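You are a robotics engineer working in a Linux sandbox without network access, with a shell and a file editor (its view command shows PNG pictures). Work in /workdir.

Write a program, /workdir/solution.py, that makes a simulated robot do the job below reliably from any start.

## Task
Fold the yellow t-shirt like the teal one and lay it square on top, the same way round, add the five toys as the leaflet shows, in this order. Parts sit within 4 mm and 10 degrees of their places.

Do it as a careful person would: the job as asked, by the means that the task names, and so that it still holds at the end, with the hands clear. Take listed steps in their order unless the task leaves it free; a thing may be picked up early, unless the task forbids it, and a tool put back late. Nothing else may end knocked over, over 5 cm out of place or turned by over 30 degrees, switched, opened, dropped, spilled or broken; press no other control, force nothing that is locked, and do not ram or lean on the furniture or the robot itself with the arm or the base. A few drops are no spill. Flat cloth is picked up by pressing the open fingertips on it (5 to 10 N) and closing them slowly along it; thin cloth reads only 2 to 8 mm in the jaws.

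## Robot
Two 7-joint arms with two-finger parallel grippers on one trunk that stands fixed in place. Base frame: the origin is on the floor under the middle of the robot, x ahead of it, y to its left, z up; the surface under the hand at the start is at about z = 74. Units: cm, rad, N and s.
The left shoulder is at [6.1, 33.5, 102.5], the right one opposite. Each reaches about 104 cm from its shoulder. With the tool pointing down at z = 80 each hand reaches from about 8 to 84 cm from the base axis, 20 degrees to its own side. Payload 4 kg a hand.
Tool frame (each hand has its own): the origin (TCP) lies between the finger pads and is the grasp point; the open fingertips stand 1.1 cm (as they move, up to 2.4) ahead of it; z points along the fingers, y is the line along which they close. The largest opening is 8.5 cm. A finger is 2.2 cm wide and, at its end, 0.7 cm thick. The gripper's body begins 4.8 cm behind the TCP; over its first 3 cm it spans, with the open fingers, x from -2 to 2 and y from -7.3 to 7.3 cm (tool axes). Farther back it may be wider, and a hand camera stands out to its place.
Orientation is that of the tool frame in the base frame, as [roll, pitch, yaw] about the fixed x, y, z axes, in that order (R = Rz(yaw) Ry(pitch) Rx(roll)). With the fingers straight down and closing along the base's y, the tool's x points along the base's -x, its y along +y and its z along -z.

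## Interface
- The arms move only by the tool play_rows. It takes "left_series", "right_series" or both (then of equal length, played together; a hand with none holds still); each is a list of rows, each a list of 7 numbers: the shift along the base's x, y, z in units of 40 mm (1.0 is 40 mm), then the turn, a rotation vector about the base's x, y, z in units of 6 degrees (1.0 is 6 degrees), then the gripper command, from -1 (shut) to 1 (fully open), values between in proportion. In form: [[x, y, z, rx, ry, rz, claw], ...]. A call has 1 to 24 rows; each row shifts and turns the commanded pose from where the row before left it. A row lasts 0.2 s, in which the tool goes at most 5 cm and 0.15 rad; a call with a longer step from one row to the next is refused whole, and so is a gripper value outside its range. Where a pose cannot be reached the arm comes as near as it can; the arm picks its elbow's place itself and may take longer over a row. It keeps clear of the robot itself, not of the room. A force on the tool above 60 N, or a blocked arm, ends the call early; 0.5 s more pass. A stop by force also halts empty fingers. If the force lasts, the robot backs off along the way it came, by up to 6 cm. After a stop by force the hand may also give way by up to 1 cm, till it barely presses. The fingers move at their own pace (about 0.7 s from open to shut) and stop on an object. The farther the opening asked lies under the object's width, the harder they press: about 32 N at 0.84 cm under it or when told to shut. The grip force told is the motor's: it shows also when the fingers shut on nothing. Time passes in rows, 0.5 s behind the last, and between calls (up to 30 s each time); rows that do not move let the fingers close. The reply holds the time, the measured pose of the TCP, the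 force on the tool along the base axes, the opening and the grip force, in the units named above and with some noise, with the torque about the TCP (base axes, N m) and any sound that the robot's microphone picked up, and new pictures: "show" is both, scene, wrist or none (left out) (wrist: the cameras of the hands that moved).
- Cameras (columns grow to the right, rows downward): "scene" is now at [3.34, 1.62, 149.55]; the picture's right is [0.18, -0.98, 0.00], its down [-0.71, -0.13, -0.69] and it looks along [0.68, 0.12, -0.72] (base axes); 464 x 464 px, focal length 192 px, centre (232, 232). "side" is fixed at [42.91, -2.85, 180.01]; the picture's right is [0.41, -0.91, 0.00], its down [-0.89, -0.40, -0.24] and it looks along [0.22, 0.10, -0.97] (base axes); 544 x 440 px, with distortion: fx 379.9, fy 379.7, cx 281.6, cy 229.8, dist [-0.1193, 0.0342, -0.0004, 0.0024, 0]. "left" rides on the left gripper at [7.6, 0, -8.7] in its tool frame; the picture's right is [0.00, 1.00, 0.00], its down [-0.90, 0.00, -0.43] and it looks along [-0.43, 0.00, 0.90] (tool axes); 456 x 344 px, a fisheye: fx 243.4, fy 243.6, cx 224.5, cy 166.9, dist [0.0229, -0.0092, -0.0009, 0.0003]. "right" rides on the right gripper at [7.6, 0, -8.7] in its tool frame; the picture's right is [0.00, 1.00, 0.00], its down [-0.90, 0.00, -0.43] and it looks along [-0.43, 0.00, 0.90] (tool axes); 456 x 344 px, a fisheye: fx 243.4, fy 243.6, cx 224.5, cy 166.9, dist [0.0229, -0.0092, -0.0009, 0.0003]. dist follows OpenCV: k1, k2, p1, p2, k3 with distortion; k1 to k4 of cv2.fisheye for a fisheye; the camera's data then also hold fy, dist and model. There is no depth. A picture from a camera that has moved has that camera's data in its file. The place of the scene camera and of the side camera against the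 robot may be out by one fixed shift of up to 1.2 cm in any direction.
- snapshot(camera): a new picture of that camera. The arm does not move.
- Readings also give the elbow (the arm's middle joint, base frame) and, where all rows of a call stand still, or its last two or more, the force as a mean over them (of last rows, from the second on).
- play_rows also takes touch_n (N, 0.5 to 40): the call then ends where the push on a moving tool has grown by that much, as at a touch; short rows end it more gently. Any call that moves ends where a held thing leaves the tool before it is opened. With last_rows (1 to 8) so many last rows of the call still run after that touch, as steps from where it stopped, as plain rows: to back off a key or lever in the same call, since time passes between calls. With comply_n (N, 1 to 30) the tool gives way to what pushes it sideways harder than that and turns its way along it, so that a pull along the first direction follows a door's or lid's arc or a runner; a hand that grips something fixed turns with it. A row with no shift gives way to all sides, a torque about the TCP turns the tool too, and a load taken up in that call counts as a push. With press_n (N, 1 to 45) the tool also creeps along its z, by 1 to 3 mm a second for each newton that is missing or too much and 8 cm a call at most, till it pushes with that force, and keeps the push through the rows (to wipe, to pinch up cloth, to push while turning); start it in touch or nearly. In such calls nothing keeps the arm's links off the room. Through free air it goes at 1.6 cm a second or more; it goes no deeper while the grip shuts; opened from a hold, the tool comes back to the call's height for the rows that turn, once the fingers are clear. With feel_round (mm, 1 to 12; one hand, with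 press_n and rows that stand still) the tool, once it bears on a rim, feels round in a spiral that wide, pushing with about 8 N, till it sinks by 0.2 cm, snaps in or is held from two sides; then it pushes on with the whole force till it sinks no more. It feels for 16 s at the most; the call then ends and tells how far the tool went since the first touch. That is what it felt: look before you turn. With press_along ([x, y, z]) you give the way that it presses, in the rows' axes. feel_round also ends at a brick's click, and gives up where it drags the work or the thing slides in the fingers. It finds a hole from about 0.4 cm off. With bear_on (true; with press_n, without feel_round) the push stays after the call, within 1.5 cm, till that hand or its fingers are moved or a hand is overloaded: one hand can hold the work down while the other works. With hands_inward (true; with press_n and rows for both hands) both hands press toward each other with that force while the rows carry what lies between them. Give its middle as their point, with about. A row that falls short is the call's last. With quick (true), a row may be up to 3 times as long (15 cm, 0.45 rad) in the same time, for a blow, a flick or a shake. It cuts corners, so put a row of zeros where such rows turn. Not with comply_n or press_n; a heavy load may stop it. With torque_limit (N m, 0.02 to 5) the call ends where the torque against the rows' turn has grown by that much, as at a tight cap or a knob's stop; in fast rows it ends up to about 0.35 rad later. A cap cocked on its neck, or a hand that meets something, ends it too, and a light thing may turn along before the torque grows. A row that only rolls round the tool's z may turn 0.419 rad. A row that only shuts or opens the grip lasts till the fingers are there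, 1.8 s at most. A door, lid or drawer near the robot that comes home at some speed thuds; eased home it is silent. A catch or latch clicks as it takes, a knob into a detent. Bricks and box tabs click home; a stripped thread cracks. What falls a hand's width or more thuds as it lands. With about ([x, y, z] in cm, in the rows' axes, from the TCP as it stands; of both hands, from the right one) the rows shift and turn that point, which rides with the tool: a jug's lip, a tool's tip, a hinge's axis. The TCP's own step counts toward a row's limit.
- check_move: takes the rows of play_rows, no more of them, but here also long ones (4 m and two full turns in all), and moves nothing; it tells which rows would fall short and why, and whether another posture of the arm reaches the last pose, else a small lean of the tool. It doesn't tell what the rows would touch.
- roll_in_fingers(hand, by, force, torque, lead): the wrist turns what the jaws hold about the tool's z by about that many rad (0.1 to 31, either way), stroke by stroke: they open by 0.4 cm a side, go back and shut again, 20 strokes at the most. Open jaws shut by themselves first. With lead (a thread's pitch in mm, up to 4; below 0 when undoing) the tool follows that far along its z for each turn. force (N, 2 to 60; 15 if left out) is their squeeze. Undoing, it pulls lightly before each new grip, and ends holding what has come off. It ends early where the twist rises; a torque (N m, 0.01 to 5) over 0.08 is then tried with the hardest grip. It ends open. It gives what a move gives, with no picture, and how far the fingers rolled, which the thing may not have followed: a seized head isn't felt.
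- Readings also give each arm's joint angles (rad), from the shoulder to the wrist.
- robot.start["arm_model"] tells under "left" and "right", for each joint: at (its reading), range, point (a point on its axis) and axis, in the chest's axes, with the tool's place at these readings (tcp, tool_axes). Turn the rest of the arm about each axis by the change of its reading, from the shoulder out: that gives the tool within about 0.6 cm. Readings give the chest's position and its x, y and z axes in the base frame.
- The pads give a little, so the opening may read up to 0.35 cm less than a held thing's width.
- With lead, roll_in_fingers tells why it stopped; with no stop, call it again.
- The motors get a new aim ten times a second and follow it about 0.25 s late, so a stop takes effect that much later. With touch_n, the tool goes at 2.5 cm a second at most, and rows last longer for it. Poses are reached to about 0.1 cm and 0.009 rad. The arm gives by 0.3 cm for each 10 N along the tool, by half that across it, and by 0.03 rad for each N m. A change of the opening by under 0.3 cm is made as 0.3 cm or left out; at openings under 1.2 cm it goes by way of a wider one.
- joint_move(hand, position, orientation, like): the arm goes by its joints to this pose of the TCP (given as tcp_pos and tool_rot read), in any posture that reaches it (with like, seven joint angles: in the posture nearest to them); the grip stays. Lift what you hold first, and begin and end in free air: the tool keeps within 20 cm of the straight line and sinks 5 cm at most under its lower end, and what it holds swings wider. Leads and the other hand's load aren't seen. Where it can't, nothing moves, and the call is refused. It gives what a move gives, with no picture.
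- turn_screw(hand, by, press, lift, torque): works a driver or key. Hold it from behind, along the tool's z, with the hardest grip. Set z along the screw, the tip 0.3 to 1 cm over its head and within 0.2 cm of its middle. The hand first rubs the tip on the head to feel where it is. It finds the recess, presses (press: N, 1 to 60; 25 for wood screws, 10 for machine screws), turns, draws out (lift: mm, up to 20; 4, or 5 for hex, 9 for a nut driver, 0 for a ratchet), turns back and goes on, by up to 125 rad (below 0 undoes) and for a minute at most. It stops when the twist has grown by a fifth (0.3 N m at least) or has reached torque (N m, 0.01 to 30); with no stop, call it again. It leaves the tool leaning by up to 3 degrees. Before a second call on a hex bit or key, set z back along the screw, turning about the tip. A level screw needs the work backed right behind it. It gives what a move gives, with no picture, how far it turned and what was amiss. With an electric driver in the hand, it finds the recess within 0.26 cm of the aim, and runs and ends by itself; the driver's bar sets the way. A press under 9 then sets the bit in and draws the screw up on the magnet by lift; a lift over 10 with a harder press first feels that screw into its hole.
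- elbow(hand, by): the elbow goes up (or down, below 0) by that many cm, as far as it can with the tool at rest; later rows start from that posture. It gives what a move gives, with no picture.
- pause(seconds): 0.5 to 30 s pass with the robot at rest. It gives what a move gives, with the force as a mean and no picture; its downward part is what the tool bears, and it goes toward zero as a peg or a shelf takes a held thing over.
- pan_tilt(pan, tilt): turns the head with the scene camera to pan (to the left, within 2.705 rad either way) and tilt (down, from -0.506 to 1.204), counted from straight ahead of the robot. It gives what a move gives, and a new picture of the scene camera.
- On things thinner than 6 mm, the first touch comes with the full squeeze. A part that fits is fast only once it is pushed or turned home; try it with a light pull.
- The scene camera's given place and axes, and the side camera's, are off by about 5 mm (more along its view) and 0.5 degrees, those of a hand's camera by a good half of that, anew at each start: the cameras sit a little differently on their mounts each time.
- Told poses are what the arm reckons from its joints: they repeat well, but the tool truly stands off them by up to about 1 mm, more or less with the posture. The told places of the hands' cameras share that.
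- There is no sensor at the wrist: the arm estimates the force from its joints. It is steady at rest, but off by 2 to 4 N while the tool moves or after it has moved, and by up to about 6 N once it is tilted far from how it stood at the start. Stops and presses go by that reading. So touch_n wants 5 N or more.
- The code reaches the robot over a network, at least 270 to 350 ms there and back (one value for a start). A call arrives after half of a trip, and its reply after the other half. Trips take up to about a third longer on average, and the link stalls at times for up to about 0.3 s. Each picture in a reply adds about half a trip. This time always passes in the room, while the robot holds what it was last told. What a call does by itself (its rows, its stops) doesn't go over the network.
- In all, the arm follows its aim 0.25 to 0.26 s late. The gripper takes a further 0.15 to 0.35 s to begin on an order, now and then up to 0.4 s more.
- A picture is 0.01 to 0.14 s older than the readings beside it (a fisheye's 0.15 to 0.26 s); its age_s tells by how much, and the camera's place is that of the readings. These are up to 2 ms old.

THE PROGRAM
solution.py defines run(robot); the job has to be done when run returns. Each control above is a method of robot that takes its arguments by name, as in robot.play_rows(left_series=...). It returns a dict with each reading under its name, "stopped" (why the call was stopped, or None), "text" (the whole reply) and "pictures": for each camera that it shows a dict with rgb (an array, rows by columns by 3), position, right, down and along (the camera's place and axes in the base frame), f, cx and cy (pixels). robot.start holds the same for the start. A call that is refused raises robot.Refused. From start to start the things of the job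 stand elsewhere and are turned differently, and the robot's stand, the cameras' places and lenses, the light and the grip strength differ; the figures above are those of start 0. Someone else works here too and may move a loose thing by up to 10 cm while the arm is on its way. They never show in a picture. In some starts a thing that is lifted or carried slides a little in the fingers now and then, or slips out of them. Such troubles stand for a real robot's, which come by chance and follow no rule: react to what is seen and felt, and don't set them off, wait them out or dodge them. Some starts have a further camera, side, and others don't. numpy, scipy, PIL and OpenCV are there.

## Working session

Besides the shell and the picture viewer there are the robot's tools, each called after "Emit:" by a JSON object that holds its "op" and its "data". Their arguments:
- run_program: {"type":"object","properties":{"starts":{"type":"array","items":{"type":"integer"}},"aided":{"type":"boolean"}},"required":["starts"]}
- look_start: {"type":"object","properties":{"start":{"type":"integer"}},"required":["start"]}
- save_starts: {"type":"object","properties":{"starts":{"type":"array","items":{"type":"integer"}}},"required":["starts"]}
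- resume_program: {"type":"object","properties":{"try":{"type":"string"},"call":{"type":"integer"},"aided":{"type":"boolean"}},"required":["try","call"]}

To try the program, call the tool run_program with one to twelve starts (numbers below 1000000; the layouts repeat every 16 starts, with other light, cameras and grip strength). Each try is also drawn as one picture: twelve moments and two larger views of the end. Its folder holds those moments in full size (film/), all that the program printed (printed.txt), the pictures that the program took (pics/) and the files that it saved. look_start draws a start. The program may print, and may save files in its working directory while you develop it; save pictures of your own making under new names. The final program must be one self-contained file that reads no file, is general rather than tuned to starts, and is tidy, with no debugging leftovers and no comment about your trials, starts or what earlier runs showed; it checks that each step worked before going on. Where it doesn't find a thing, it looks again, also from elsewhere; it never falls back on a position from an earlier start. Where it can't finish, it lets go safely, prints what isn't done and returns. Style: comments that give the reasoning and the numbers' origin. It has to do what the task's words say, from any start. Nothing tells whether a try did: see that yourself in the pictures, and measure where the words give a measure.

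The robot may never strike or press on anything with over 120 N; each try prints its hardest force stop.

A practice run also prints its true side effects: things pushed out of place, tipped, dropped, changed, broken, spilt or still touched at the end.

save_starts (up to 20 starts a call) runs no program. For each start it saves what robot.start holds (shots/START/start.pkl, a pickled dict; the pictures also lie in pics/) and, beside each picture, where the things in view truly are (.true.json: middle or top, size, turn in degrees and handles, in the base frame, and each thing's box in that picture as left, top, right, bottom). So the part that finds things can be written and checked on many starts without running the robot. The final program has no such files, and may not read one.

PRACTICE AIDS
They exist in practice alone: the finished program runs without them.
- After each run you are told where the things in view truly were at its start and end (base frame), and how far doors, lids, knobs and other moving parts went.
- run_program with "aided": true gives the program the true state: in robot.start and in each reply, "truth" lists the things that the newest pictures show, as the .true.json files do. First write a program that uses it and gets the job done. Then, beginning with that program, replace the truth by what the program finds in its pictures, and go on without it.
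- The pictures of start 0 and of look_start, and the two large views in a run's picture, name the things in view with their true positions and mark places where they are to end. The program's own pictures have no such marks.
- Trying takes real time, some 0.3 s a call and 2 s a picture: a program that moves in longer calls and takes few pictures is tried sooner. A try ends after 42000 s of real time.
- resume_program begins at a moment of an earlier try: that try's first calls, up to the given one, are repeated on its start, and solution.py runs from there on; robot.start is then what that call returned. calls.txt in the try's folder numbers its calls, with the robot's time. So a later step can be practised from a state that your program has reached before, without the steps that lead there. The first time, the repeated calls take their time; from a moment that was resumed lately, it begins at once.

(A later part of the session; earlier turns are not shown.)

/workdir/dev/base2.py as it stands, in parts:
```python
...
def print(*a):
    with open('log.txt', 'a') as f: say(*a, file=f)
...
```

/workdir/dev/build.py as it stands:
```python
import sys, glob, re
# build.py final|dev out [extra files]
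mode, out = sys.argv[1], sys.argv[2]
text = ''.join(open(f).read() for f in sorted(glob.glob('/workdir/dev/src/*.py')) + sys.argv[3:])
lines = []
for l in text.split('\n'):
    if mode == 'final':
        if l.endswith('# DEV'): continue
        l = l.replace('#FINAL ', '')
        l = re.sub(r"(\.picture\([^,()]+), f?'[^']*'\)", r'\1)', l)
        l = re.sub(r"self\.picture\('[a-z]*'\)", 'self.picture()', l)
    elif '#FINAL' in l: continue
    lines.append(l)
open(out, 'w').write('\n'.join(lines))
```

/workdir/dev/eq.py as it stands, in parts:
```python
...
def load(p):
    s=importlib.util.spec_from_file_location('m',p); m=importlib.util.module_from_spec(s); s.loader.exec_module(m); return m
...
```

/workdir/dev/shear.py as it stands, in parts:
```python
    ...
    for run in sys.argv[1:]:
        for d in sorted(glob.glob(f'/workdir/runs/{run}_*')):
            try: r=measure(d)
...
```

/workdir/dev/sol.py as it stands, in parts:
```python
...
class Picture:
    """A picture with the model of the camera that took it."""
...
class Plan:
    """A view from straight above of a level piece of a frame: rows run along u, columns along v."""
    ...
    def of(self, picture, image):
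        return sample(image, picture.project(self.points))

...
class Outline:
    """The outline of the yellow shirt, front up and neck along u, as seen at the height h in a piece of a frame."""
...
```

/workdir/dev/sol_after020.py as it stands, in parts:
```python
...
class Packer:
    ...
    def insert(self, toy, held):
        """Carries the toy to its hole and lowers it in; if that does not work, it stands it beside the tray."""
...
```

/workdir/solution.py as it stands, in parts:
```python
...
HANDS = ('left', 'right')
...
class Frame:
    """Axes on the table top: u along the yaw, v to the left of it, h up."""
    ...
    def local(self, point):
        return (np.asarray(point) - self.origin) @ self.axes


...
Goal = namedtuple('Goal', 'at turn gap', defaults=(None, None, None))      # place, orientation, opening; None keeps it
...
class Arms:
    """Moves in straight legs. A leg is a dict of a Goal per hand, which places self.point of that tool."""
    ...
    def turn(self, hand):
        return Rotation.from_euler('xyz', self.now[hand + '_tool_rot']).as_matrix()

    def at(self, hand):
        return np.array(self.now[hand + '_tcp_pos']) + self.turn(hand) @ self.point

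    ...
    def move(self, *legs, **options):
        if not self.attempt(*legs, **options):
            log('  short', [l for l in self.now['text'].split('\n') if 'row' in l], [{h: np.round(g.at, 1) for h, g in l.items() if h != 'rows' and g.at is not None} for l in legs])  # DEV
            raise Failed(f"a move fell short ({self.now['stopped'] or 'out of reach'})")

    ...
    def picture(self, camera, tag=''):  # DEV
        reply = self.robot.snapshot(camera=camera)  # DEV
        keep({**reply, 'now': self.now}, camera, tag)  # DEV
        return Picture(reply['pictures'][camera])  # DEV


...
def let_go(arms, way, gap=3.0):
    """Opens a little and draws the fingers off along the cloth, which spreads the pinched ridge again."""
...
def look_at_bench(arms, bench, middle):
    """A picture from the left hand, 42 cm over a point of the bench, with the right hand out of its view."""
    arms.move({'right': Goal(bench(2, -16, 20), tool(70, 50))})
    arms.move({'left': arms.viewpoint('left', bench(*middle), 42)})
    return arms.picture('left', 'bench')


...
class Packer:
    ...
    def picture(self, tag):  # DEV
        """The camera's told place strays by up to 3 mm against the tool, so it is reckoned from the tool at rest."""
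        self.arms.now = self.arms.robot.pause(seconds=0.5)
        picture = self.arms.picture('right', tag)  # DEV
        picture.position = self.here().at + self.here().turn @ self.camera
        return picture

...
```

```bash
cd /workdir && cat dev/src/d_seetoys.py
```

```text
# ---------------------------------------------------------------- seeing the toys and their holes

Pose = namedtuple('Pose', 'foot axis')      # the middle of a toy's foot, and the direction from there to its top
CAP = 1.4
CIRCLE = np.array([[np.cos(a), np.sin(a), 0] for a in np.radians(np.arange(0, 360, 10))])


class Toy(namedtuple('Toy', 'name width top_width height body cap hole')):
    """A round toy: its sizes, the colours of its body and its cap, and where along the block its hole is."""

    def middle(self, pose):
        return pose.foot + pose.axis * self.height / 2

    def rings(self, pose, heights):
        """Circles round the toy at these heights over its foot."""
        radii = np.interp(heights, [0, self.height], [self.width, self.top_width]) / 2
        circle = CIRCLE @ upright_to(pose.axis).T
        return np.array([pose.foot + h * pose.axis + r * circle for h, r in zip(heights, radii)])

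    def distance(self, pose, points):
        """From its surface; under 0 inside it."""
        along = (points - self.middle(pose)) @ pose.axis
        across = np.linalg.norm(points - self.middle(pose) - along[..., None] * pose.axis, axis=-1)
        return np.maximum(across - self.width / 2, np.abs(along) - self.height / 2)


# In the leaflet's order. Its view from above has them in a row along the block, and each hole fits only its toy.
TOYS = [Toy('bubble bottle', 3.2, 3.2, 9.2, 'blue', 'white', -11.2),
        Toy('kaleidoscope', 2.9, 2.9, 10.5, 'purple', 'yellow', -5.6),
        Toy('dough tub', 4.0, 4.0, 6.6, 'yellow', 'red', 0.0),
        Toy('chalk', 2.5, 2.2, 9.0, 'green', 'green', 5.6),
        Toy('bead tube', 3.5, 3.5, 7.8, 'orange', 'white', 11.2)]
# The block's frame has its origin under the middle hole.
BLOCK = mirrored([(-14.1, 2.9), (14.1, 2.9)])
BLOCK_TOP, HOLE_FLOOR, HOLE_PLAY = 2.9, 0.4, 0.1
BLOCK_FROM_PILE = (0.1, -15.4)
SHIRTS_TOP = 6.4


def upright_to(axis):
    """An orientation whose z is the axis and whose y is level."""
    return turned('z', np.degrees(np.arctan2(axis[1], axis[0]))) @ turned('y', np.degrees(np.arccos(np.clip(axis[2], -1, 1))))


def maximise(score, steps):
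    """The best sum of multiples of the steps, by a simplex search from zero."""
    simplex = np.vstack([np.zeros(len(steps)), np.eye(len(steps))]) - 0.25
    result = optimize.minimize(lambda x: -score(x @ steps), simplex[0], method='Nelder-Mead',
                               options={'initial_simplex': simplex, 'xatol': 0.03, 'fatol': np.inf})
    return result.x @ steps


def find_block(picture, near):
    """The block's frame by its white top, good to a few mm."""
    plan = Plan(near, (-27, 27), (-15, 15), BLOCK_TOP, 0.25)
    return plan.fit(plan.evidence([picture], ['white'], ['pink', 'table']), BLOCK, range(-15, 16, 3))[0]


def fit_holes(picture, block, toys, free):
    """The block's frame by the rims of these toys' holes, and their contrast (0.4 to 0.8 where they fit).

    free tells how many of u, v, yaw and height are fitted.
    """
    grey = picture.rgb.mean(axis=2)
    top = np.median(sample(grey, picture.project([block(toy.hole, 0, BLOCK_TOP) + CIRCLE * 2.5 for toy in toys])))
    # Squared, the step from the white top to a hole's grey wall outweighs that from the wall to its dark floor.
    white = np.float32(np.minimum(grey / (top + 0.01), 1.2)) ** 2

    def placed(change):
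        frame = Frame(block(*change[:2]), block.yaw + change[2])
        frame.origin[2] += change[3]
        return frame

    def contrast(change, image):
        rims = picture.project([placed(change)(toy.hole, 0, BLOCK_TOP) + CIRCLE * (toy.width / 2 + HOLE_PLAY) for toy in toys])
        outward = unit(rims - rims.mean(axis=1, keepdims=True))
        return np.mean(sample(image, rims + outward) - sample(image, rims - outward))

    change = np.zeros(4)
    for blur in (4, 2, 0.5):
        image = cv2.GaussianBlur(white, (0, 0), blur)
        change += maximise(lambda more: contrast(change + more, image), np.diag([0.2, 0.2, 1.0, 0.4])[:free])
    return placed(change), contrast(change, white)


def camera_error(pictures, blocks):
    """A hand camera's error of place turns with the hand and the block does not: views from three sides part the two."""
    unknowns = np.vstack([np.hstack([picture.axes, np.eye(3)[:, :2]]) for picture in pictures])
    seen = np.concatenate([block.origin - TABLE * UP for block in blocks])
    return np.linalg.lstsq(unknowns, seen, rcond=None)[0][:3]


class Sighting:
    """What some pictures say about the pose of one toy, by the colours inside and around its outline."""

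    def __init__(self, toy, pictures):
        self.toy, self.views = toy, []
        for picture in pictures:
            body, cap = picture.colour(toy.body), picture.colour(toy.cap)
            # Black is print, or a finger that hides what is behind it: it counts neither way.
            lit = np.max([np.clip((picture.hsv[..., 2] - 0.2) / 0.08, 0, 1), body, cap], axis=0)
            self.views.append((picture, body, cap, lit))

    def tally(self, pose):
        """For the body, the cap and a margin round both: the pixels of the toy's colour there, and all that count."""
        rings = self.toy.rings(pose, [0, self.toy.height - CAP, self.toy.height])
        total = np.zeros((3, 2))
        for picture, body, cap, lit in self.views:
            pixels = picture.project(rings)
            low = np.clip(np.int32(pixels.min(axis=(0, 1))) - 5, 0, None)
            high = np.clip(np.int32(pixels.max(axis=(0, 1))) + 6, 0, lit.shape[::-1])
            if (high > low).all():
                window = np.s_[low[1]:high[1], low[0]:high[0]]
                lower, upper = (hull_mask(part - low, lit[window].shape) for part in (pixels[:2], pixels[1:]))
                whole = np.maximum(lower, upper)
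                # Whichever of the two is on the camera's side hides the other.
                top = upper if (picture.position - rings[1, 0]) @ pose.axis > 0 else whole - lower
                parts = (whole - top, body), (top, cap), (cv2.dilate(whole, np.ones((9, 9))) - whole, body)
                total += [[np.vdot(part, colour[window]), np.vdot(part, lit[window])] for part, colour in parts]
        return total.T

    def cover(self, pose):
        """Pixels of the right colour inside the outline, less those of a wrong one."""
        right, counted = self.tally(pose)
        return np.sum(2 * right[:2] - counted[:2])

    def likeness(self, pose):
        """From 0.45 (a white cap in shade) to 0.9 where the toy is; near 0 where only one of its two colours shows."""
        right, counted = self.tally(pose)
        body, cap, margin = right / (counted + 30)
        return np.sqrt(body * cap) - margin

    def fit(self, pose, shifts, turns=()):
        """The best pose near this one, free to shift along and to turn about the given axes."""
        def nudged(change):
            axis = Rotation.from_rotvec(change[3:]).apply(pose.axis)
            return Pose(self.toy.middle(pose) + change[:3] - axis * self.toy.height / 2, axis)

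        steps = [[*(0.7 * shift), 0, 0, 0] for shift in shifts] + [[0, 0, 0, *(0.15 * turn)] for turn in turns]
        return nudged(maximise(lambda change: self.cover(nudged(change)), np.array(steps)))

    def fit_freely(self, pose):
        """The best pose near this one. What stands or lies on the table is then fitted as such, which is more exact."""
        pose = self.fit(pose, np.eye(3), upright_to(pose.axis).T[:2])
        middle = self.toy.middle(pose)
        if pose.axis[2] > 0.96 and pose.foot[2] < TABLE + 1.5:
            return self.fit(Pose(np.append(middle[:2], TABLE), UP), np.eye(3)[:2])
        if abs(pose.axis[2]) < 0.2 and middle[2] < TABLE + self.toy.width / 2 + 1:
            axis = unit(pose.axis * [1, 1, 0])
            foot = np.append(middle[:2], TABLE + self.toy.width / 2) - axis * self.toy.height / 2
            return self.fit(Pose(foot, axis), np.eye(3)[:2], [UP])
        return pose

    def search(self, block):
        """Tries the toy standing and lying, on table, block and shirts, at each small patch of one of its colours."""
        def possible(pose):
            lowest = self.toy.rings(pose, [0, self.toy.height])[..., 2].min() - TABLE
            # Farther off lie things of the next table that have the same colours.
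            return -1 < lowest < 8 and np.abs(block.local(pose.foot)).max() < 40

        guesses = []
        for picture, body, cap, _ in self.views:
            for colour, along in ((body, (self.toy.height - CAP) / 2), (cap, self.toy.height - CAP / 2)):
                _, _, stats, centres = cv2.connectedComponentsWithStats(np.uint8(colour > 0.5))
                sizes = stats[:, cv2.CC_STAT_AREA]
                for pixel, level in product(centres[(sizes > 40) & (sizes < 3000)], TABLE + np.array([0, BLOCK_TOP, SHIRTS_TOP])):
                    guesses.append(Pose(picture.meet(pixel, level + along) - along * UP, UP))
                    lying = picture.meet(pixel, level + self.toy.width / 2)
                    guesses += [Pose(lying - along * axis, axis) for axis in CIRCLE[::3]]
        poses = map(self.fit_freely, sorted(filter(possible, guesses), key=self.likeness)[-6:])
        return max((pose for pose in poses if possible(pose) and self.likeness(pose) > 0.35), key=self.likeness, default=None)


def is_seated(toy, block, pictures):
    """Do body and cap both show where the part of a seated toy over the block must be?"""
    stub = toy._replace(height=toy.height + HOLE_FLOOR - BLOCK_TOP)
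    right, counted = Sighting(stub, pictures).tally(Pose(block(toy.hole, 0, BLOCK_TOP), UP))
    body, cap, _ = right / (counted + 30)
    if cap > 0.45 or body > 0.1: log('  seated', toy.name, right / (counted + 30))  # DEV
    return body > 0.15 and cap > 0.5        # print and glare take up to two thirds of the little that shows of the body


def hull_mask(pixels, shape):
    hull = cv2.convexHull(np.int32(pixels.reshape(-1, 2) * 16))
    return np.float32(cv2.fillConvexPoly(np.zeros(shape, np.uint8), hull, 255, cv2.LINE_AA, shift=4)) / 255
```

```bash
cd /workdir && cat dev/src/e_toys.py
```

```text
# ---------------------------------------------------------------- the toys

LEAN = 15           # lets the hand camera see the toy between the fingers
STEEPEST = 84       # with more lean, the hand that holds a toy upright would be on the table
ABOVE = 15.0        # with the TCP this high, the fingertips pass 2 over the tallest toy
# A toy that falls far tips over and may roll off the table. So its foot is carried just over the table up to a
# place beside the tray, and only from there on 1.2 over the tray's wall.
LOW, HIGH = 1.0, TRAY_HEIGHT + 1.2
BESIDE_TRAY = list(product(range(-14, 17, 3), (-7, -12, -18)))
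# Boxes in the block's frame: table, tray, shirts, and the strip behind the tray where the leaflet stands.
FIXTURES = np.array([[(-99, -99, -9), (99, 99, 0)], [(-14.6, -3.6, 0), (14.6, 28, TRAY_HEIGHT)],
                     [(-12, 5, 0), (12, 26, SHIRTS_TOP)], [(22, -19, 0), (50, 35, 27)]])
Leg = namedtuple('Leg', 'cost start end')


def hand_points(gap):
    """Corners of the fingers, their links, the gripper's body and the camera, in the tool frame."""
    side = gap / 2
    profile = [(1.1, side + 0.7, 2.2), (1.1, side + 1.4, -1), (1.4, side + 2.8, -3), (2, 7, -5), (2, 3.5, -5), (2, 0, -5),
               (2, 7, -8), (4.5, 3, -12), (4.5, 0, -12), (4.5, 3, -20), (4.5, 0, -20)]
    signs = np.array(list(product((-1, 1), repeat=3)))
    return np.vstack([(np.array(profile)[:, None] * signs[1::2]).reshape(-1, 3), CAMERA + 2 * signs])


def at_height(goal, z):
    return goal._replace(at=np.append(goal.at[:2], z))


def over(goal, height=ABOVE):
    return at_height(goal, max(goal.at[2], TABLE + height))


def lean_for(held):
    """The tool's lean at which a held toy is upright."""
    return np.degrees(np.arctan2(held.axis[0], -held.axis[2]))


class Packer:
    """Seats the toys with the right hand. A held toy's pose is given in the tool frame."""

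    def __init__(self, arms, pile):
        self.arms = arms
        arms.point = TCP
        self.camera = CAMERA
        self.block = Frame(pile(*BLOCK_FROM_PILE), pile.yaw)
        self.poses, self.loose = {}, list(TOYS)

    # ---- moving

    def here(self):
        return Goal(self.arms.at('right'), self.arms.turn('right'))

    def go(self, *goals, step=2.5):
        return self.arms.attempt(*({'right': goal} for goal in goals), step=step)

    def can(self, *goals):
        return self.arms.can(*({'right': goal} for goal in goals))

    def travel(self, goal):
        """Straight up out of the toys, then across to the goal or to a place over it."""
        if not self.go(over(self.here()), over(goal), step=3.5):
            log('  travel by joints', [l for l in self.arms.now['text'].split('\n') if 'row' in l])  # DEV
            # A joint is at its end. On a way by the joints the tool may sink by 5 cm.
            self.go(over(self.here(), ABOVE + 7))
            self.arms.swing('right', over(goal, ABOVE + 7))
            self.arms.move({'right': over(goal)})

    def lower(self, z):
        """Goes down to this height or till it touches, and tells how far it stayed over it."""
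        self.arms.attempt({'right': at_height(self.here(), z)}, step=0.5, touch_n=6)
        return self.here().at[2] - z

    def set_gap(self, gap):
        self.arms.attempt({'right': Goal(gap=gap)}, {'right': Goal(), 'rows': 2})

    # ---- looking

    def picture(self, tag):  # DEV
    #FINAL def picture(self):
        """The camera's told place strays by up to 3 mm against the tool, so it is reckoned from the tool at rest."""
        self.arms.now = self.arms.robot.pause(seconds=0.5)
        picture = self.arms.picture('right', tag)  # DEV
        #FINAL picture = self.arms.picture('right')
        picture.position = self.here().at + self.here().turn @ self.camera
        return picture

    def look(self, target, distance, heading, lean):
        self.travel(self.arms.viewpoint('right', target, distance, self.block.yaw + heading, lean))
        return self.picture('look')

    def look_round(self):
        """Two pictures of the toys from opposite sides, and one from straight over the block."""
        return [self.look(self.block(0, -15, 3), 30, 65, 35), self.look(self.block(0, -4, 3), 30, -80, 35),
                self.look(self.block(-2, 0, 3), 26, 0, 25)]

    def calibrate(self):
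        """The camera sits some mm off its place on the hand, more than a hole allows; the empty holes show how much."""
        for _ in range(TRIES):
            pictures = self.look_round()
            self.block = find_block(pictures[-1], self.block)
            blocks, contrasts = zip(*(fit_holes(picture, find_block(picture, self.block), TOYS, 4) for picture in pictures))
            error = camera_error(pictures, blocks)
            places = np.array([block.origin - picture.axes @ error for block, picture in zip(blocks, pictures)])
            log('calibrate', error, np.array(contrasts), places.ravel(), [round(b.yaw, 2) for b in blocks]); truth('gift tray')  # DEV
            if min(contrasts) > 0.25 and np.ptp(places, axis=0).max() < 0.4:
                self.camera = self.camera - self.here().turn.T @ pictures[-1].axes @ error
                self.block = Frame(places[-1], blocks[-1].yaw)
                return
        raise Failed('the holes in the block are not to be seen')

    def survey(self):
        """Looks where the block and all the toys are now."""
        pictures = self.look_round()
        # The next toy's hole is left out, since it may have been filled. Under three holes do not tell the turn well.
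        for start in (self.block, find_block(pictures[-1], self.block)):
            block, contrast = fit_holes(pictures[-1], start, self.loose[1:] or self.loose, 3 if len(self.loose) > 3 else 2)
            log('block', block.origin, block.yaw, float(contrast))  # DEV
            if contrast > 0.35:
                self.block = block
                break
        self.loose = [toy for toy in TOYS if not is_seated(toy, self.block, pictures)]
        self.poses = {toy: Sighting(toy, pictures).search(self.block) if toy in self.loose
                      else Pose(self.block(toy.hole, 0, HOLE_FLOOR), UP) for toy in TOYS}
        # A toy that fell may have rolled off to the side, behind the tray or towards the robot.
        for u, v in ((-10, -28), (10, -28), (8, -8), (0, 15), (-12, -12)):
            if not self.loose or self.poses[self.loose[0]] is not None:
                break
            pictures = pictures[-1:] + [self.look(self.block(u, v), 40, 0, 25)]
            self.poses[self.loose[0]] = Sighting(self.loose[0], pictures).search(self.block)
        for toy in self.loose: p = self.poses[toy]; log('  pose', toy.name, *(() if p is None else (toy.middle(p), p.axis, Sighting(toy, pictures).likeness(p)))); truth(toy.name.replace('chalk', 'sidewalk chalk'))  # DEV

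    def look_closely(self, toy):
        """The toy's exact pose, or None if it is no longer there."""
        pose = self.poses[toy]
        if pose.axis[2] == 1:
            self.travel(self.grasp(toy))
            sighting = Sighting(toy, [self.picture('hover')])
            pose = sighting.fit(pose, np.eye(3)[:2])
        else:
            sighting = Sighting(toy, [self.look(toy.middle(pose) + [1, side, 0], 24, 0, 25) for side in (-6, 6)])
            pose = sighting.fit_freely(pose)
        log('  close', toy.name, toy.middle(pose), pose.axis, sighting.likeness(pose)); truth(toy.name.replace('chalk', 'sidewalk chalk'))  # DEV
        return pose if sighting.likeness(pose) > 0.3 else None

    def edges(self, toy, held):
        """The edges that the hand camera sees on the held toy, as a unit vector. Light and shade hardly change them."""
        picture, hand = self.picture('held'), self.here()
        outline = picture.project(hand.at + toy.rings(held, [0, toy.height]) @ hand.turn.T)
        slopes = np.gradient(cv2.GaussianBlur(np.log(picture.rgb + 0.05), (0, 0), 1.5), axis=(0, 1))
        return unit((np.array(slopes) * hull_mask(outline, picture.rgb.shape[:2])[..., None]).ravel())

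    # ---- planning

    def crowding(self, toy, goal, carried=()):
        """The sum over all other things of how far, squared, the hand and what it carries come nearer to them than 1 cm."""
        points = goal.at + np.vstack([hand_points(goal.gap or toy.width), *carried]) @ goal.turn.T
        local = self.block.local(points)[:, None]
        gaps = list(np.maximum(FIXTURES[:, 0] - local, local - FIXTURES[:, 1]).max(axis=2).min(axis=0))
        gaps += [other.distance(pose, points).min() for other, pose in self.poses.items() if other != toy and pose is not None]
        return np.sum(np.clip(1 - np.array(gaps), 0, 3) ** 2)

    def grasp(self, toy):
        """The roomiest grasp in reach: from above the toy's top if it stands, else from its side."""
        pose = self.poses[toy]
        if pose.axis[2] > 0.7:
            # Near the top, so that a toy that slips down to the table comes clear of the fingers and is not dragged
            # against the light tray. The fingertips, 2.5 lower, must also end over the tray's wall.
            at = pose.foot + max(toy.height - 1.5, 5.9) * pose.axis
            tilt = Rotation.align_vectors([pose.axis], [UP])[0].as_matrix()
            options = [(Goal(at, tilt @ tool(heading, LEAN), toy.width + 2.2), abs(heading) / 600)
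                       for heading in range(-120, 121, 15)]
        else:
            # Leaning towards the toy's foot, the hand still comes from above once the toy is upright. Any other
            # grasp only serves to lay the toy in a better place, and so counts as much as touching something.
            slants = (0, 65), (0, 78), (180, -50), (180, -65), (0, 90), (0, 115), (180, -90), (180, -115)
            options = []
            for along, roll, (heading, lean), play in product((toy.height - 1.5, 5, 2.5), (0, -20, 20), slants, (2.6, 1.4)):
                if along > 3 or abs(lean) > STEEPEST:
                    turn = upright_to(pose.axis) @ turned('z', roll) @ tool(heading, lean)
                    at = pose.foot + along * pose.axis - turn[:, 2] * (2.9 - toy.width / 2)     # fingertips 0.5 over the table
                    cost = (abs(roll) + abs(lean) - along - 10 * play) / 100 + (abs(lean) > STEEPEST)
                    options.append((Goal(at, turn, toy.width + play), cost))
        for goal, _ in sorted(options, key=lambda option: self.crowding(toy, option[0]) + option[1]):
            if wrist_distance('right', goal.at, goal.turn, TCP) < WRIST_REACH + 2 and self.can(over(goal), goal):
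                return goal
        raise Failed(f'the {toy.name} is out of reach')

    def upright_at(self, held, foot, heading=0):
        """The goal at which the held toy stands upright with its foot there."""
        turn = tool(self.block.yaw + heading, lean_for(held))
        return Goal(foot - turn @ held.foot, turn)

    def lying_at(self, toy, held, under, heading):
        """The goal at which the held toy lies with its middle over that place and its top towards the heading."""
        axis = turned('z', self.block.yaw + heading)[:, 0]
        turn = upright_to(axis) @ tool(0 if held.axis[0] > 0 else 180, lean_for(held))
        return Goal(under + toy.width / 2 * UP - turn @ toy.middle(held), turn)

    def lowest_leg(self, toy, carried, start, end):
        """The level leg between the places over two goals that costs least in crowding, height and length."""
        spin = Rotation.from_matrix(end.turn @ start.turn.T).as_rotvec()
        length = np.linalg.norm(end.at - start.at)
        parts = np.linspace(0, 1, 3 + int(length / 2.5 + 3 * np.linalg.norm(spin)))
        turns = Rotation.from_rotvec(np.outer(parts, spin)).as_matrix() @ start.turn
        legs = []
        for rise in (0, 4, 7, 11):
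            a, b = (at_height(goal, max(start.at[2], end.at[2]) + rise) for goal in (start, end))
            worst = max(self.crowding(toy, Goal(a.at + (b.at - a.at) * f, turn), carried) for f, turn in zip(parts, turns))
            legs.append(Leg(worst + 0.03 * rise + 0.002 * length, a, b))
            if worst < 0.1:
                break
        return min(legs, key=lambda leg: leg.cost)

    # ---- handling

    def holds(self, toy):
        # Empty jaws go on to the opening asked, 0.5 under the toy's width; the pads give by 0.2 at most here.
        return toy.width - 0.35 < self.arms.opening('right') < toy.width + 0.3

    def pick(self, toy):
        """Grips the toy and returns its pose in the hand, or None."""
        self.poses[toy] = pose = self.look_closely(toy)
        if pose is None:
            return None
        grasp = self.grasp(toy)
        log('  grasp', grasp.at, np.degrees(Rotation.from_matrix(grasp.turn).as_euler('xyz')), float(self.crowding(toy, grasp)))  # DEV
        self.travel(grasp)
        lying = pose.axis[2] == 0
        # A crowding of 2.5 means that a finger would come down half a cm inside something.
        if lying and self.crowding(toy, grasp) > 2.5 or self.lower(grasp.at[2]) > 0.6:
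            if lying:
                self.nudge(toy)
            return None
        self.set_gap(toy.width - 0.5)       # about 20 N; the toys are thin plastic, card and chalk
        info(self.arms, '  grip')  # DEV
        hand = self.here()
        held = Pose((pose.foot - hand.at) @ hand.turn * [1, 0, 1], unit(pose.axis @ hand.turn * [1, 0, 1]))   # the pads centre it
        return held if self.holds(toy) else None

    def nudge(self, toy):
        """Makes room for the fingers beside a lying toy: shut, they push on one of its ends and drag it aside."""
        pose, ways = self.poses[toy], []
        for inward, side, heading in product((pose.axis, -pose.axis), (1, -1), range(-120, 121, 30)):
            turn = tool(heading, LEAN)
            # The fingertips come down 1 clear of that end and stay 0.8 over the table.
            start = toy.middle(pose) - (toy.height / 2 + 2.2) * inward + (0.8 - toy.width / 2) * UP - 2.4 * turn[:, 2]
            path = start, start + 1.2 * inward, start + 4.2 * inward + 3 * side * np.cross(UP, inward)
            ways.append([Goal(at, turn, 0.1) for at in path])
        for way in sorted(ways, key=lambda way: sum(self.crowding(toy, goal) for goal in way)):
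            if self.can(over(self.here()), over(way[0]), *way):
                log('  nudge', [g.at.round(1).tolist() for g in way], [round(float(self.crowding(toy, g)), 1) for g in way])  # DEV
                self.travel(way[0])
                if self.lower(way[0].at[2]) < 0.6:
                    self.arms.attempt(*({'right': goal} for goal in way[1:]), step=0.5, touch_n=8)
                self.go(over(self.here()))
                return

    def insert(self, toy, held):
        """Carries the toy to its hole and lowers it in; if that does not work, it stands it beside the tray."""
        edges, opening = self.edges(toy, held), self.arms.opening('right')

        def unmoved():
            """A toy at rest in the fingers keeps the opening, and its edges match by 0.75 or more; 2 mm halve that."""
            log('  match', float(self.edges(toy, held) @ edges), self.arms.opening('right') - opening); truth(toy.name.replace('chalk', 'sidewalk chalk'))  # DEV
            return abs(self.arms.opening('right') - opening) < 0.1 and self.edges(toy, held) @ edges > 0.5

        carried = toy.rings(held, [0, 3, 6])[:, ::3]
        start = self.here()._replace(at=self.here().at + LOW * UP)
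        hole = self.upright_at(held, self.block(toy.hole, 0, HIGH))
        if sabotage(self, toy, held, hole): return  # DEV
        ways = []
        for spot in [self.block.local(self.poses[toy].foot)[:2], *BESIDE_TRAY]:
            beside = self.upright_at(held, self.block(*spot, LOW))
            first, last = self.lowest_leg(toy, carried, start, beside), self.lowest_leg(toy, carried, beside, hole)
            # A short last leg also keeps the toy from passing over other holes, into which it might slip.
            ways.append((first.cost + 3 * (last.cost + self.crowding(toy, beside, carried)), first, beside, last))
        _, first, beside, last = min(ways, key=lambda way: way[0])
        log('  way', float(_), first.start.at, first.end.at, last.start.at, last.end.at)  # DEV
        if self.go(first.start, first.end, last.start) and unmoved() and self.go(last.end):
            self.picture('above'); truth(toy.name.replace('chalk', 'sidewalk chalk'))  # DEV
            if self.seat(toy, at_height(hole, hole.at[2] - HIGH + HOLE_FLOOR), unmoved):
                return
            # It may have slid down to the fingertips, and must clear the wall even then.
            self.go(*(over(goal, hole.at[2] + 3 - TABLE) for goal in (last.end, last.start)))
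        if self.holds(toy):
            self.lower(beside.at[2] - LOW - 0.5)
            info(self.arms, '  set down')  # DEV

    def seat(self, toy, goal, unmoved):
        """Lowers the toy into its hole. True once it is in, or has left the fingers."""
        # A hole takes the toy from 0.3 off. Rubbing it round the rim would tilt it and drag the tray, so it is
        # lifted and tried again a little aside.
        for aside in (np.zeros(3), *0.35 * CIRCLE[[9, 27, 3, 21, 15, 33]]):
            if aside.any():
                z = self.here().at[2] + 0.8
                self.go(at_height(self.here(), z), at_height(goal._replace(at=goal.at + aside), z), step=0.5)
            short = self.lower(goal.at[2] - 0.2)
            info(self.arms, f'  in {short:.2f}')  # DEV
            if short < 1.4 or not self.holds(toy):      # the rim is 2.5 over the hole's floor
                return True
            if not unmoved():
                break
        return False

    def stand(self, toy, held):
        """Stands a fallen toy on a free spot beside the tray or, if the grasp does not allow that, lays it there."""
        carried = toy.rings(held, [0, 3, 6])[:, ::3]
        start = self.here()._replace(at=self.here().at + 4 * UP)

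        def cost(end):
            spin = Rotation.from_matrix(end.turn @ start.turn.T).magnitude()
            length = np.linalg.norm(end.at - start.at)
            return self.crowding(toy, end._replace(gap=toy.width + 2.2), carried) + 0.005 * length + 0.05 * spin

        spots = [self.block(u, v, LOW) for u, v in BESIDE_TRAY if u > -10 and v < -10]
        if abs(lean_for(held)) < STEEPEST:
            ends = [self.upright_at(held, spot, heading) for spot, heading in product(spots, range(-180, 180, 30))]
        else:       # with its top towards the robot, from where the hand can best lean over it
            ends = [self.lying_at(toy, held, spot, heading) for spot, heading in product(spots, range(105, 256, 25))]
        ends = [end for end in ends if WRIST_NEAREST + 3 < wrist_distance('right', end.at, end.turn, TCP) < WRIST_REACH - 3]
        for end in sorted(ends, key=cost)[:40]:
            leg = self.lowest_leg(toy, carried, start, end)
            if self.can(leg.start, leg.end, end, over(end)):
                log('  stand', float(cost(end)), float(leg.cost), leg.start.at, leg.end.at, end.at, np.degrees(Rotation.from_matrix(end.turn).as_euler('xyz')))  # DEV
                # With the hand on its side the force reading drifts, so only the last cm goes by touch.
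                if self.go(leg.start, leg.end, end):
                    self.lower(end.at[2] - LOW - 1)
                info(self.arms, '  stood')  # DEV
                return
        raise Failed(f'there is no room to stand the {toy.name} up')

    def run(self):
        """Each round looks afresh, so it makes no difference whether a toy was moved, slipped or fell."""
        self.calibrate()
        for _ in range(4 * len(TOYS)):
            self.survey()
            if not self.loose:
                return
            toy = self.loose[0]
            if self.poses[toy] is None:
                raise Failed(f'the {toy.name} is not to be found')
            held = self.pick(toy)
            if held is not None:
                (self.insert if self.poses[toy].axis[2] == 1 else self.stand)(toy, held)
            self.set_gap(max(self.arms.gap['right'], toy.width + 1.4))
        raise Failed(f'the {toy.name} would not go into its hole')
```

```bash
cd /workdir && cat > dev/x_r1.py <<'EOF'
def run(robot):
    arms = Arms(robot); arms.gap = dict.fromkeys(HANDS, 0)
    L, R = arms.at('left'), arms.at('right'); bench = Frame((46.5, 19.75) if L[1] > 40 else (47.69, 3.75))
    sleeve_u, hem_u = bench.local(L)[0], bench.local(R)[0]
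    end = {h: Goal(arms.at(h), arms.turn(h)) for h in HANDS}
    def both(hem_vh, sleeve_vh, du=0):
        return {'left': Goal(bench(sleeve_u + du, *sleeve_vh)), 'right': Goal(bench(hem_u + du, *hem_vh))}
    arms.picture('left', 'laid')
    mid = both((18.6, 4.5), (22.5, 15))
    arms.move(mid, step=2.5); arms.picture('left', 'mid')
    arms.move(end, step=2.5)
    arms.picture('left', 'laid2')
    let_go(arms, bench.axes @ [0, 2.5, 0.5])
    look_at_bench(arms, bench, (19, 10))
EOF
python3 dev/build.py dev solution.py dev/x_r1.py; cat dev/pk.py; ls -d runs/* 2>/dev/null | tail -5; ls | head -40
```

```text
import pickle,glob,cv2,numpy as np,sys
ims=[]; cols=int(sys.argv[1])
for f in [f for p in sys.argv[2:] for f in sorted(glob.glob(p))]:
    im=pickle.load(open(f,'rb'))['pic']['rgb'][:,:,::-1].copy()
    if 'scene' in f: im=cv2.resize(im[90:280,60:312],(456,344),interpolation=cv2.INTER_CUBIC)
    cv2.putText(im,f.split('start')[-1],(4,18),0,0.6,(0,0,255),2); ims.append(im)
while len(ims)%cols: ims.append(ims[0]*0)
cv2.imwrite('/workdir/view/r1.png',np.vstack([np.hstack(ims[i:i+cols]) for i in range(0,len(ims),cols)]))
runs/021_start237
runs/021_start238
runs/021_start239
runs/022_start227
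runs/023_start227
__pycache__
dev
pics
runs
shots
solution.py
start0
view
```

Emit:
{"op": "resume_program", "data": {"try": "021_start227", "call": 19}}

```text
start 227: the program ran to its end; ended at 67 s after 9 calls; force stops 0; side effects: none; picture: runs/024_start227/film.png
truly, at the start (base frame, cm): yellow t-shirt middle [67.3, 39.9, 74.2], its own corners (two of the hem, then the upper outer ends) [[45.5, 21.4, 74.2], [42.9, 54.6, 74.2], [76.8, 65.9, 74.3], [80.7, 15.6, 74.3]], the middle of its top edge [87.5, 41.4, 74.2], 100% lying open; bubble bottle middle [60.3, -37.1, 78.6], turned 83.0 degrees; kaleidoscope middle [53.8, -25.4, 79.2], turned -126.0 degrees; dough tub middle [47.9, -36.4, 77.3], turned -126.0 degrees; sidewalk chalk middle [60.3, -25.9, 78.5], turned -13.0 degrees; bead tube middle [43.6, -27.6, 77.9], turned -107.0 degrees; folded teal t-shirt middle [54.9, -2.3, 75.4], turned -90.0 degrees; gift tray middle [55.0, -5.5, 75.8], turned -90.0 degrees
truly, at the end (base frame, cm): yellow t-shirt middle [69.8, 31.6, 74.5], its own corners (two of the hem, then the upper outer ends) [[48.4, 43.9, 76.4], [46.7, 28.1, 74.2], [81.2, 34.6, 74.1], [81.8, 45.1, 76.1]], the middle of its top edge [87.6, 28.4, 74.2], 69% lying open; bubble bottle middle [60.3, -37.1, 78.6], turned 83.0 degrees; kaleidoscope middle [53.8, -25.4, 79.2], turned -126.0 degrees; dough tub middle [47.9, -36.4, 77.3], turned -126.0 degrees; sidewalk chalk middle [60.3, -25.9, 78.5], turned -13.0 degrees; bead tube middle [43.6, -27.6, 77.9], turned -107.0 degrees; folded teal t-shirt middle [54.9, -2.3, 75.4], turned -90.0 degrees; gift tray middle [55.0, -5.5, 75.8], turned -90.0 degrees
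```

```bash
cd /workdir && python3 dev/pk.py 4 'runs/024_start227/s0*.pkl' && python3 - <<'EOF'
import cv2
im=cv2.imread('/workdir/view/r1.png'); print(im.shape)
EOF
```

```text
(344, 1824, 3)
```

View /workdir/view/r1.png

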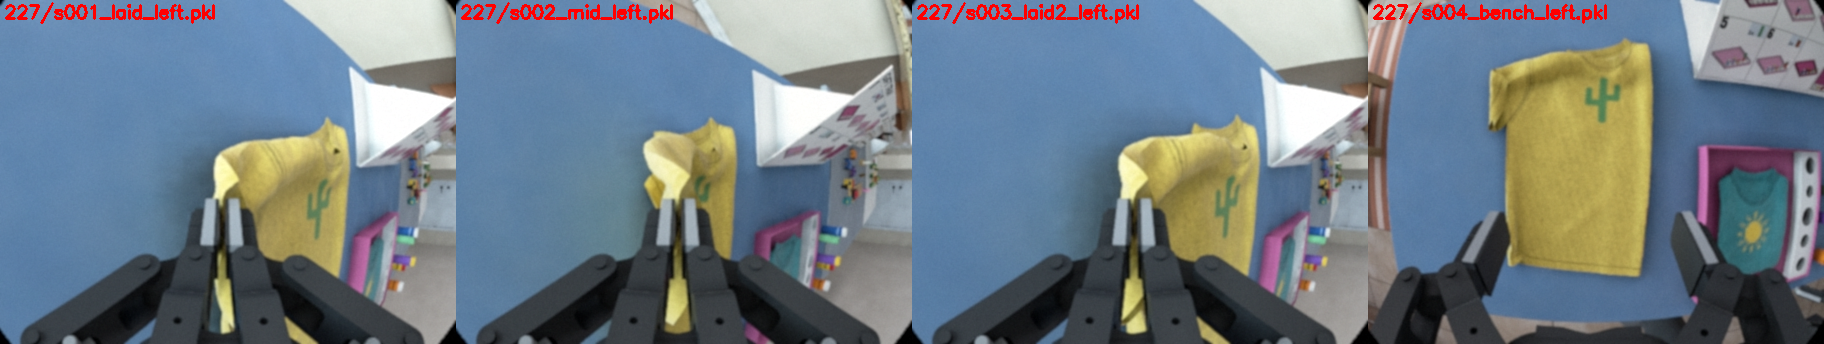

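```bash
cd /workdir && python3 dev/build.py dev /tmp/sol.py && cat > /tmp/fl.py <<'EOF'
import sys,pickle,glob; sys.path.insert(0,'/tmp')
import os; os.chdir('/tmp')
from sol import *
bench=Frame((46.5,19.75))
ims=[]
for f in ['024_start227/s001_laid_left.pkl','024_start227/s003_laid2_left.pkl','023_start227/s005_laid2_left.pkl','024_start227/s004_bench_left.pkl']:
    p=Picture(pickle.load(open('/workdir/runs/'+f,'rb'))['pic'])
    plan=Plan(bench,(-5,52),(-8,36),0.7,0.1)
    im=plan.of(p,p.rgb)[::-1,::-1]
    im=np.uint8(im[:,:,::-1]*255).copy()
    for u in range(0,52,5): cv2.line(im,(0,int((52-u)*10)),(10,int((52-u)*10)),(0,0,255)); cv2.putText(im,str(u),(12,int((52-u)*10)+4),0,0.4,(0,0,255))
    for v in range(-5,36,5): cv2.line(im,(int((36-v)*10),0),(int((36-v)*10),10),(0,0,255)); cv2.putText(im,str(v),(int((36-v)*10)-6,22),0,0.4,(0,0,255))
    ims.append(im)
    try:
        o=Outline(p,bench,(-10,52),(-10,42),0.7)
        print(f,o.neck,o.front_up,np.interp(np.arange(0,22,1.),o.v,o.far).round(1))
    except Exception as e: print(e)
cv2.imwrite('/workdir/view/r1.png',np.hstack(ims))
EOF
python3 /tmp/fl.py
```

```text
024_start227/s001_laid_left.pkl [41.4739726   7.00547945] True [41.4 41.4 41.4 41.6 41.8 41.2 40.6 40.  39.6 39.4 39.  38.8 38.6 38.6
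 38.4 38.2 38.  38.  37.8 37.8 37.6 37.2]
024_start227/s003_laid2_left.pkl [41.99160839  8.14685315] True [41.6 41.6 41.6 41.6 41.8 42.2 41.4 40.8 40.4 40.2 40.  39.8 39.6 39.6
 39.6 39.8 38.6 38.4 38.2 38.2 38.  38. ]
023_start227/s005_laid2_left.pkl [40.51064677 13.2       ] True [36.6 39.2 40.8 41.2 41.2 41.4 41.6 41.8 42.2 42.  41.6 41.2 41.  40.8
 40.6 40.6 40.6 40.8 40.8 40.8 39.2 38.2]
024_start227/s004_bench_left.pkl [42.08789474  8.19263158] True [41.8 41.8 41.8 42.2 42.4 41.6 41.  40.8 40.4 40.2 40.2 40.  40.  40.
 40.  39.8 39.8 39.8 39.6 39.4 39.  38.8]
```

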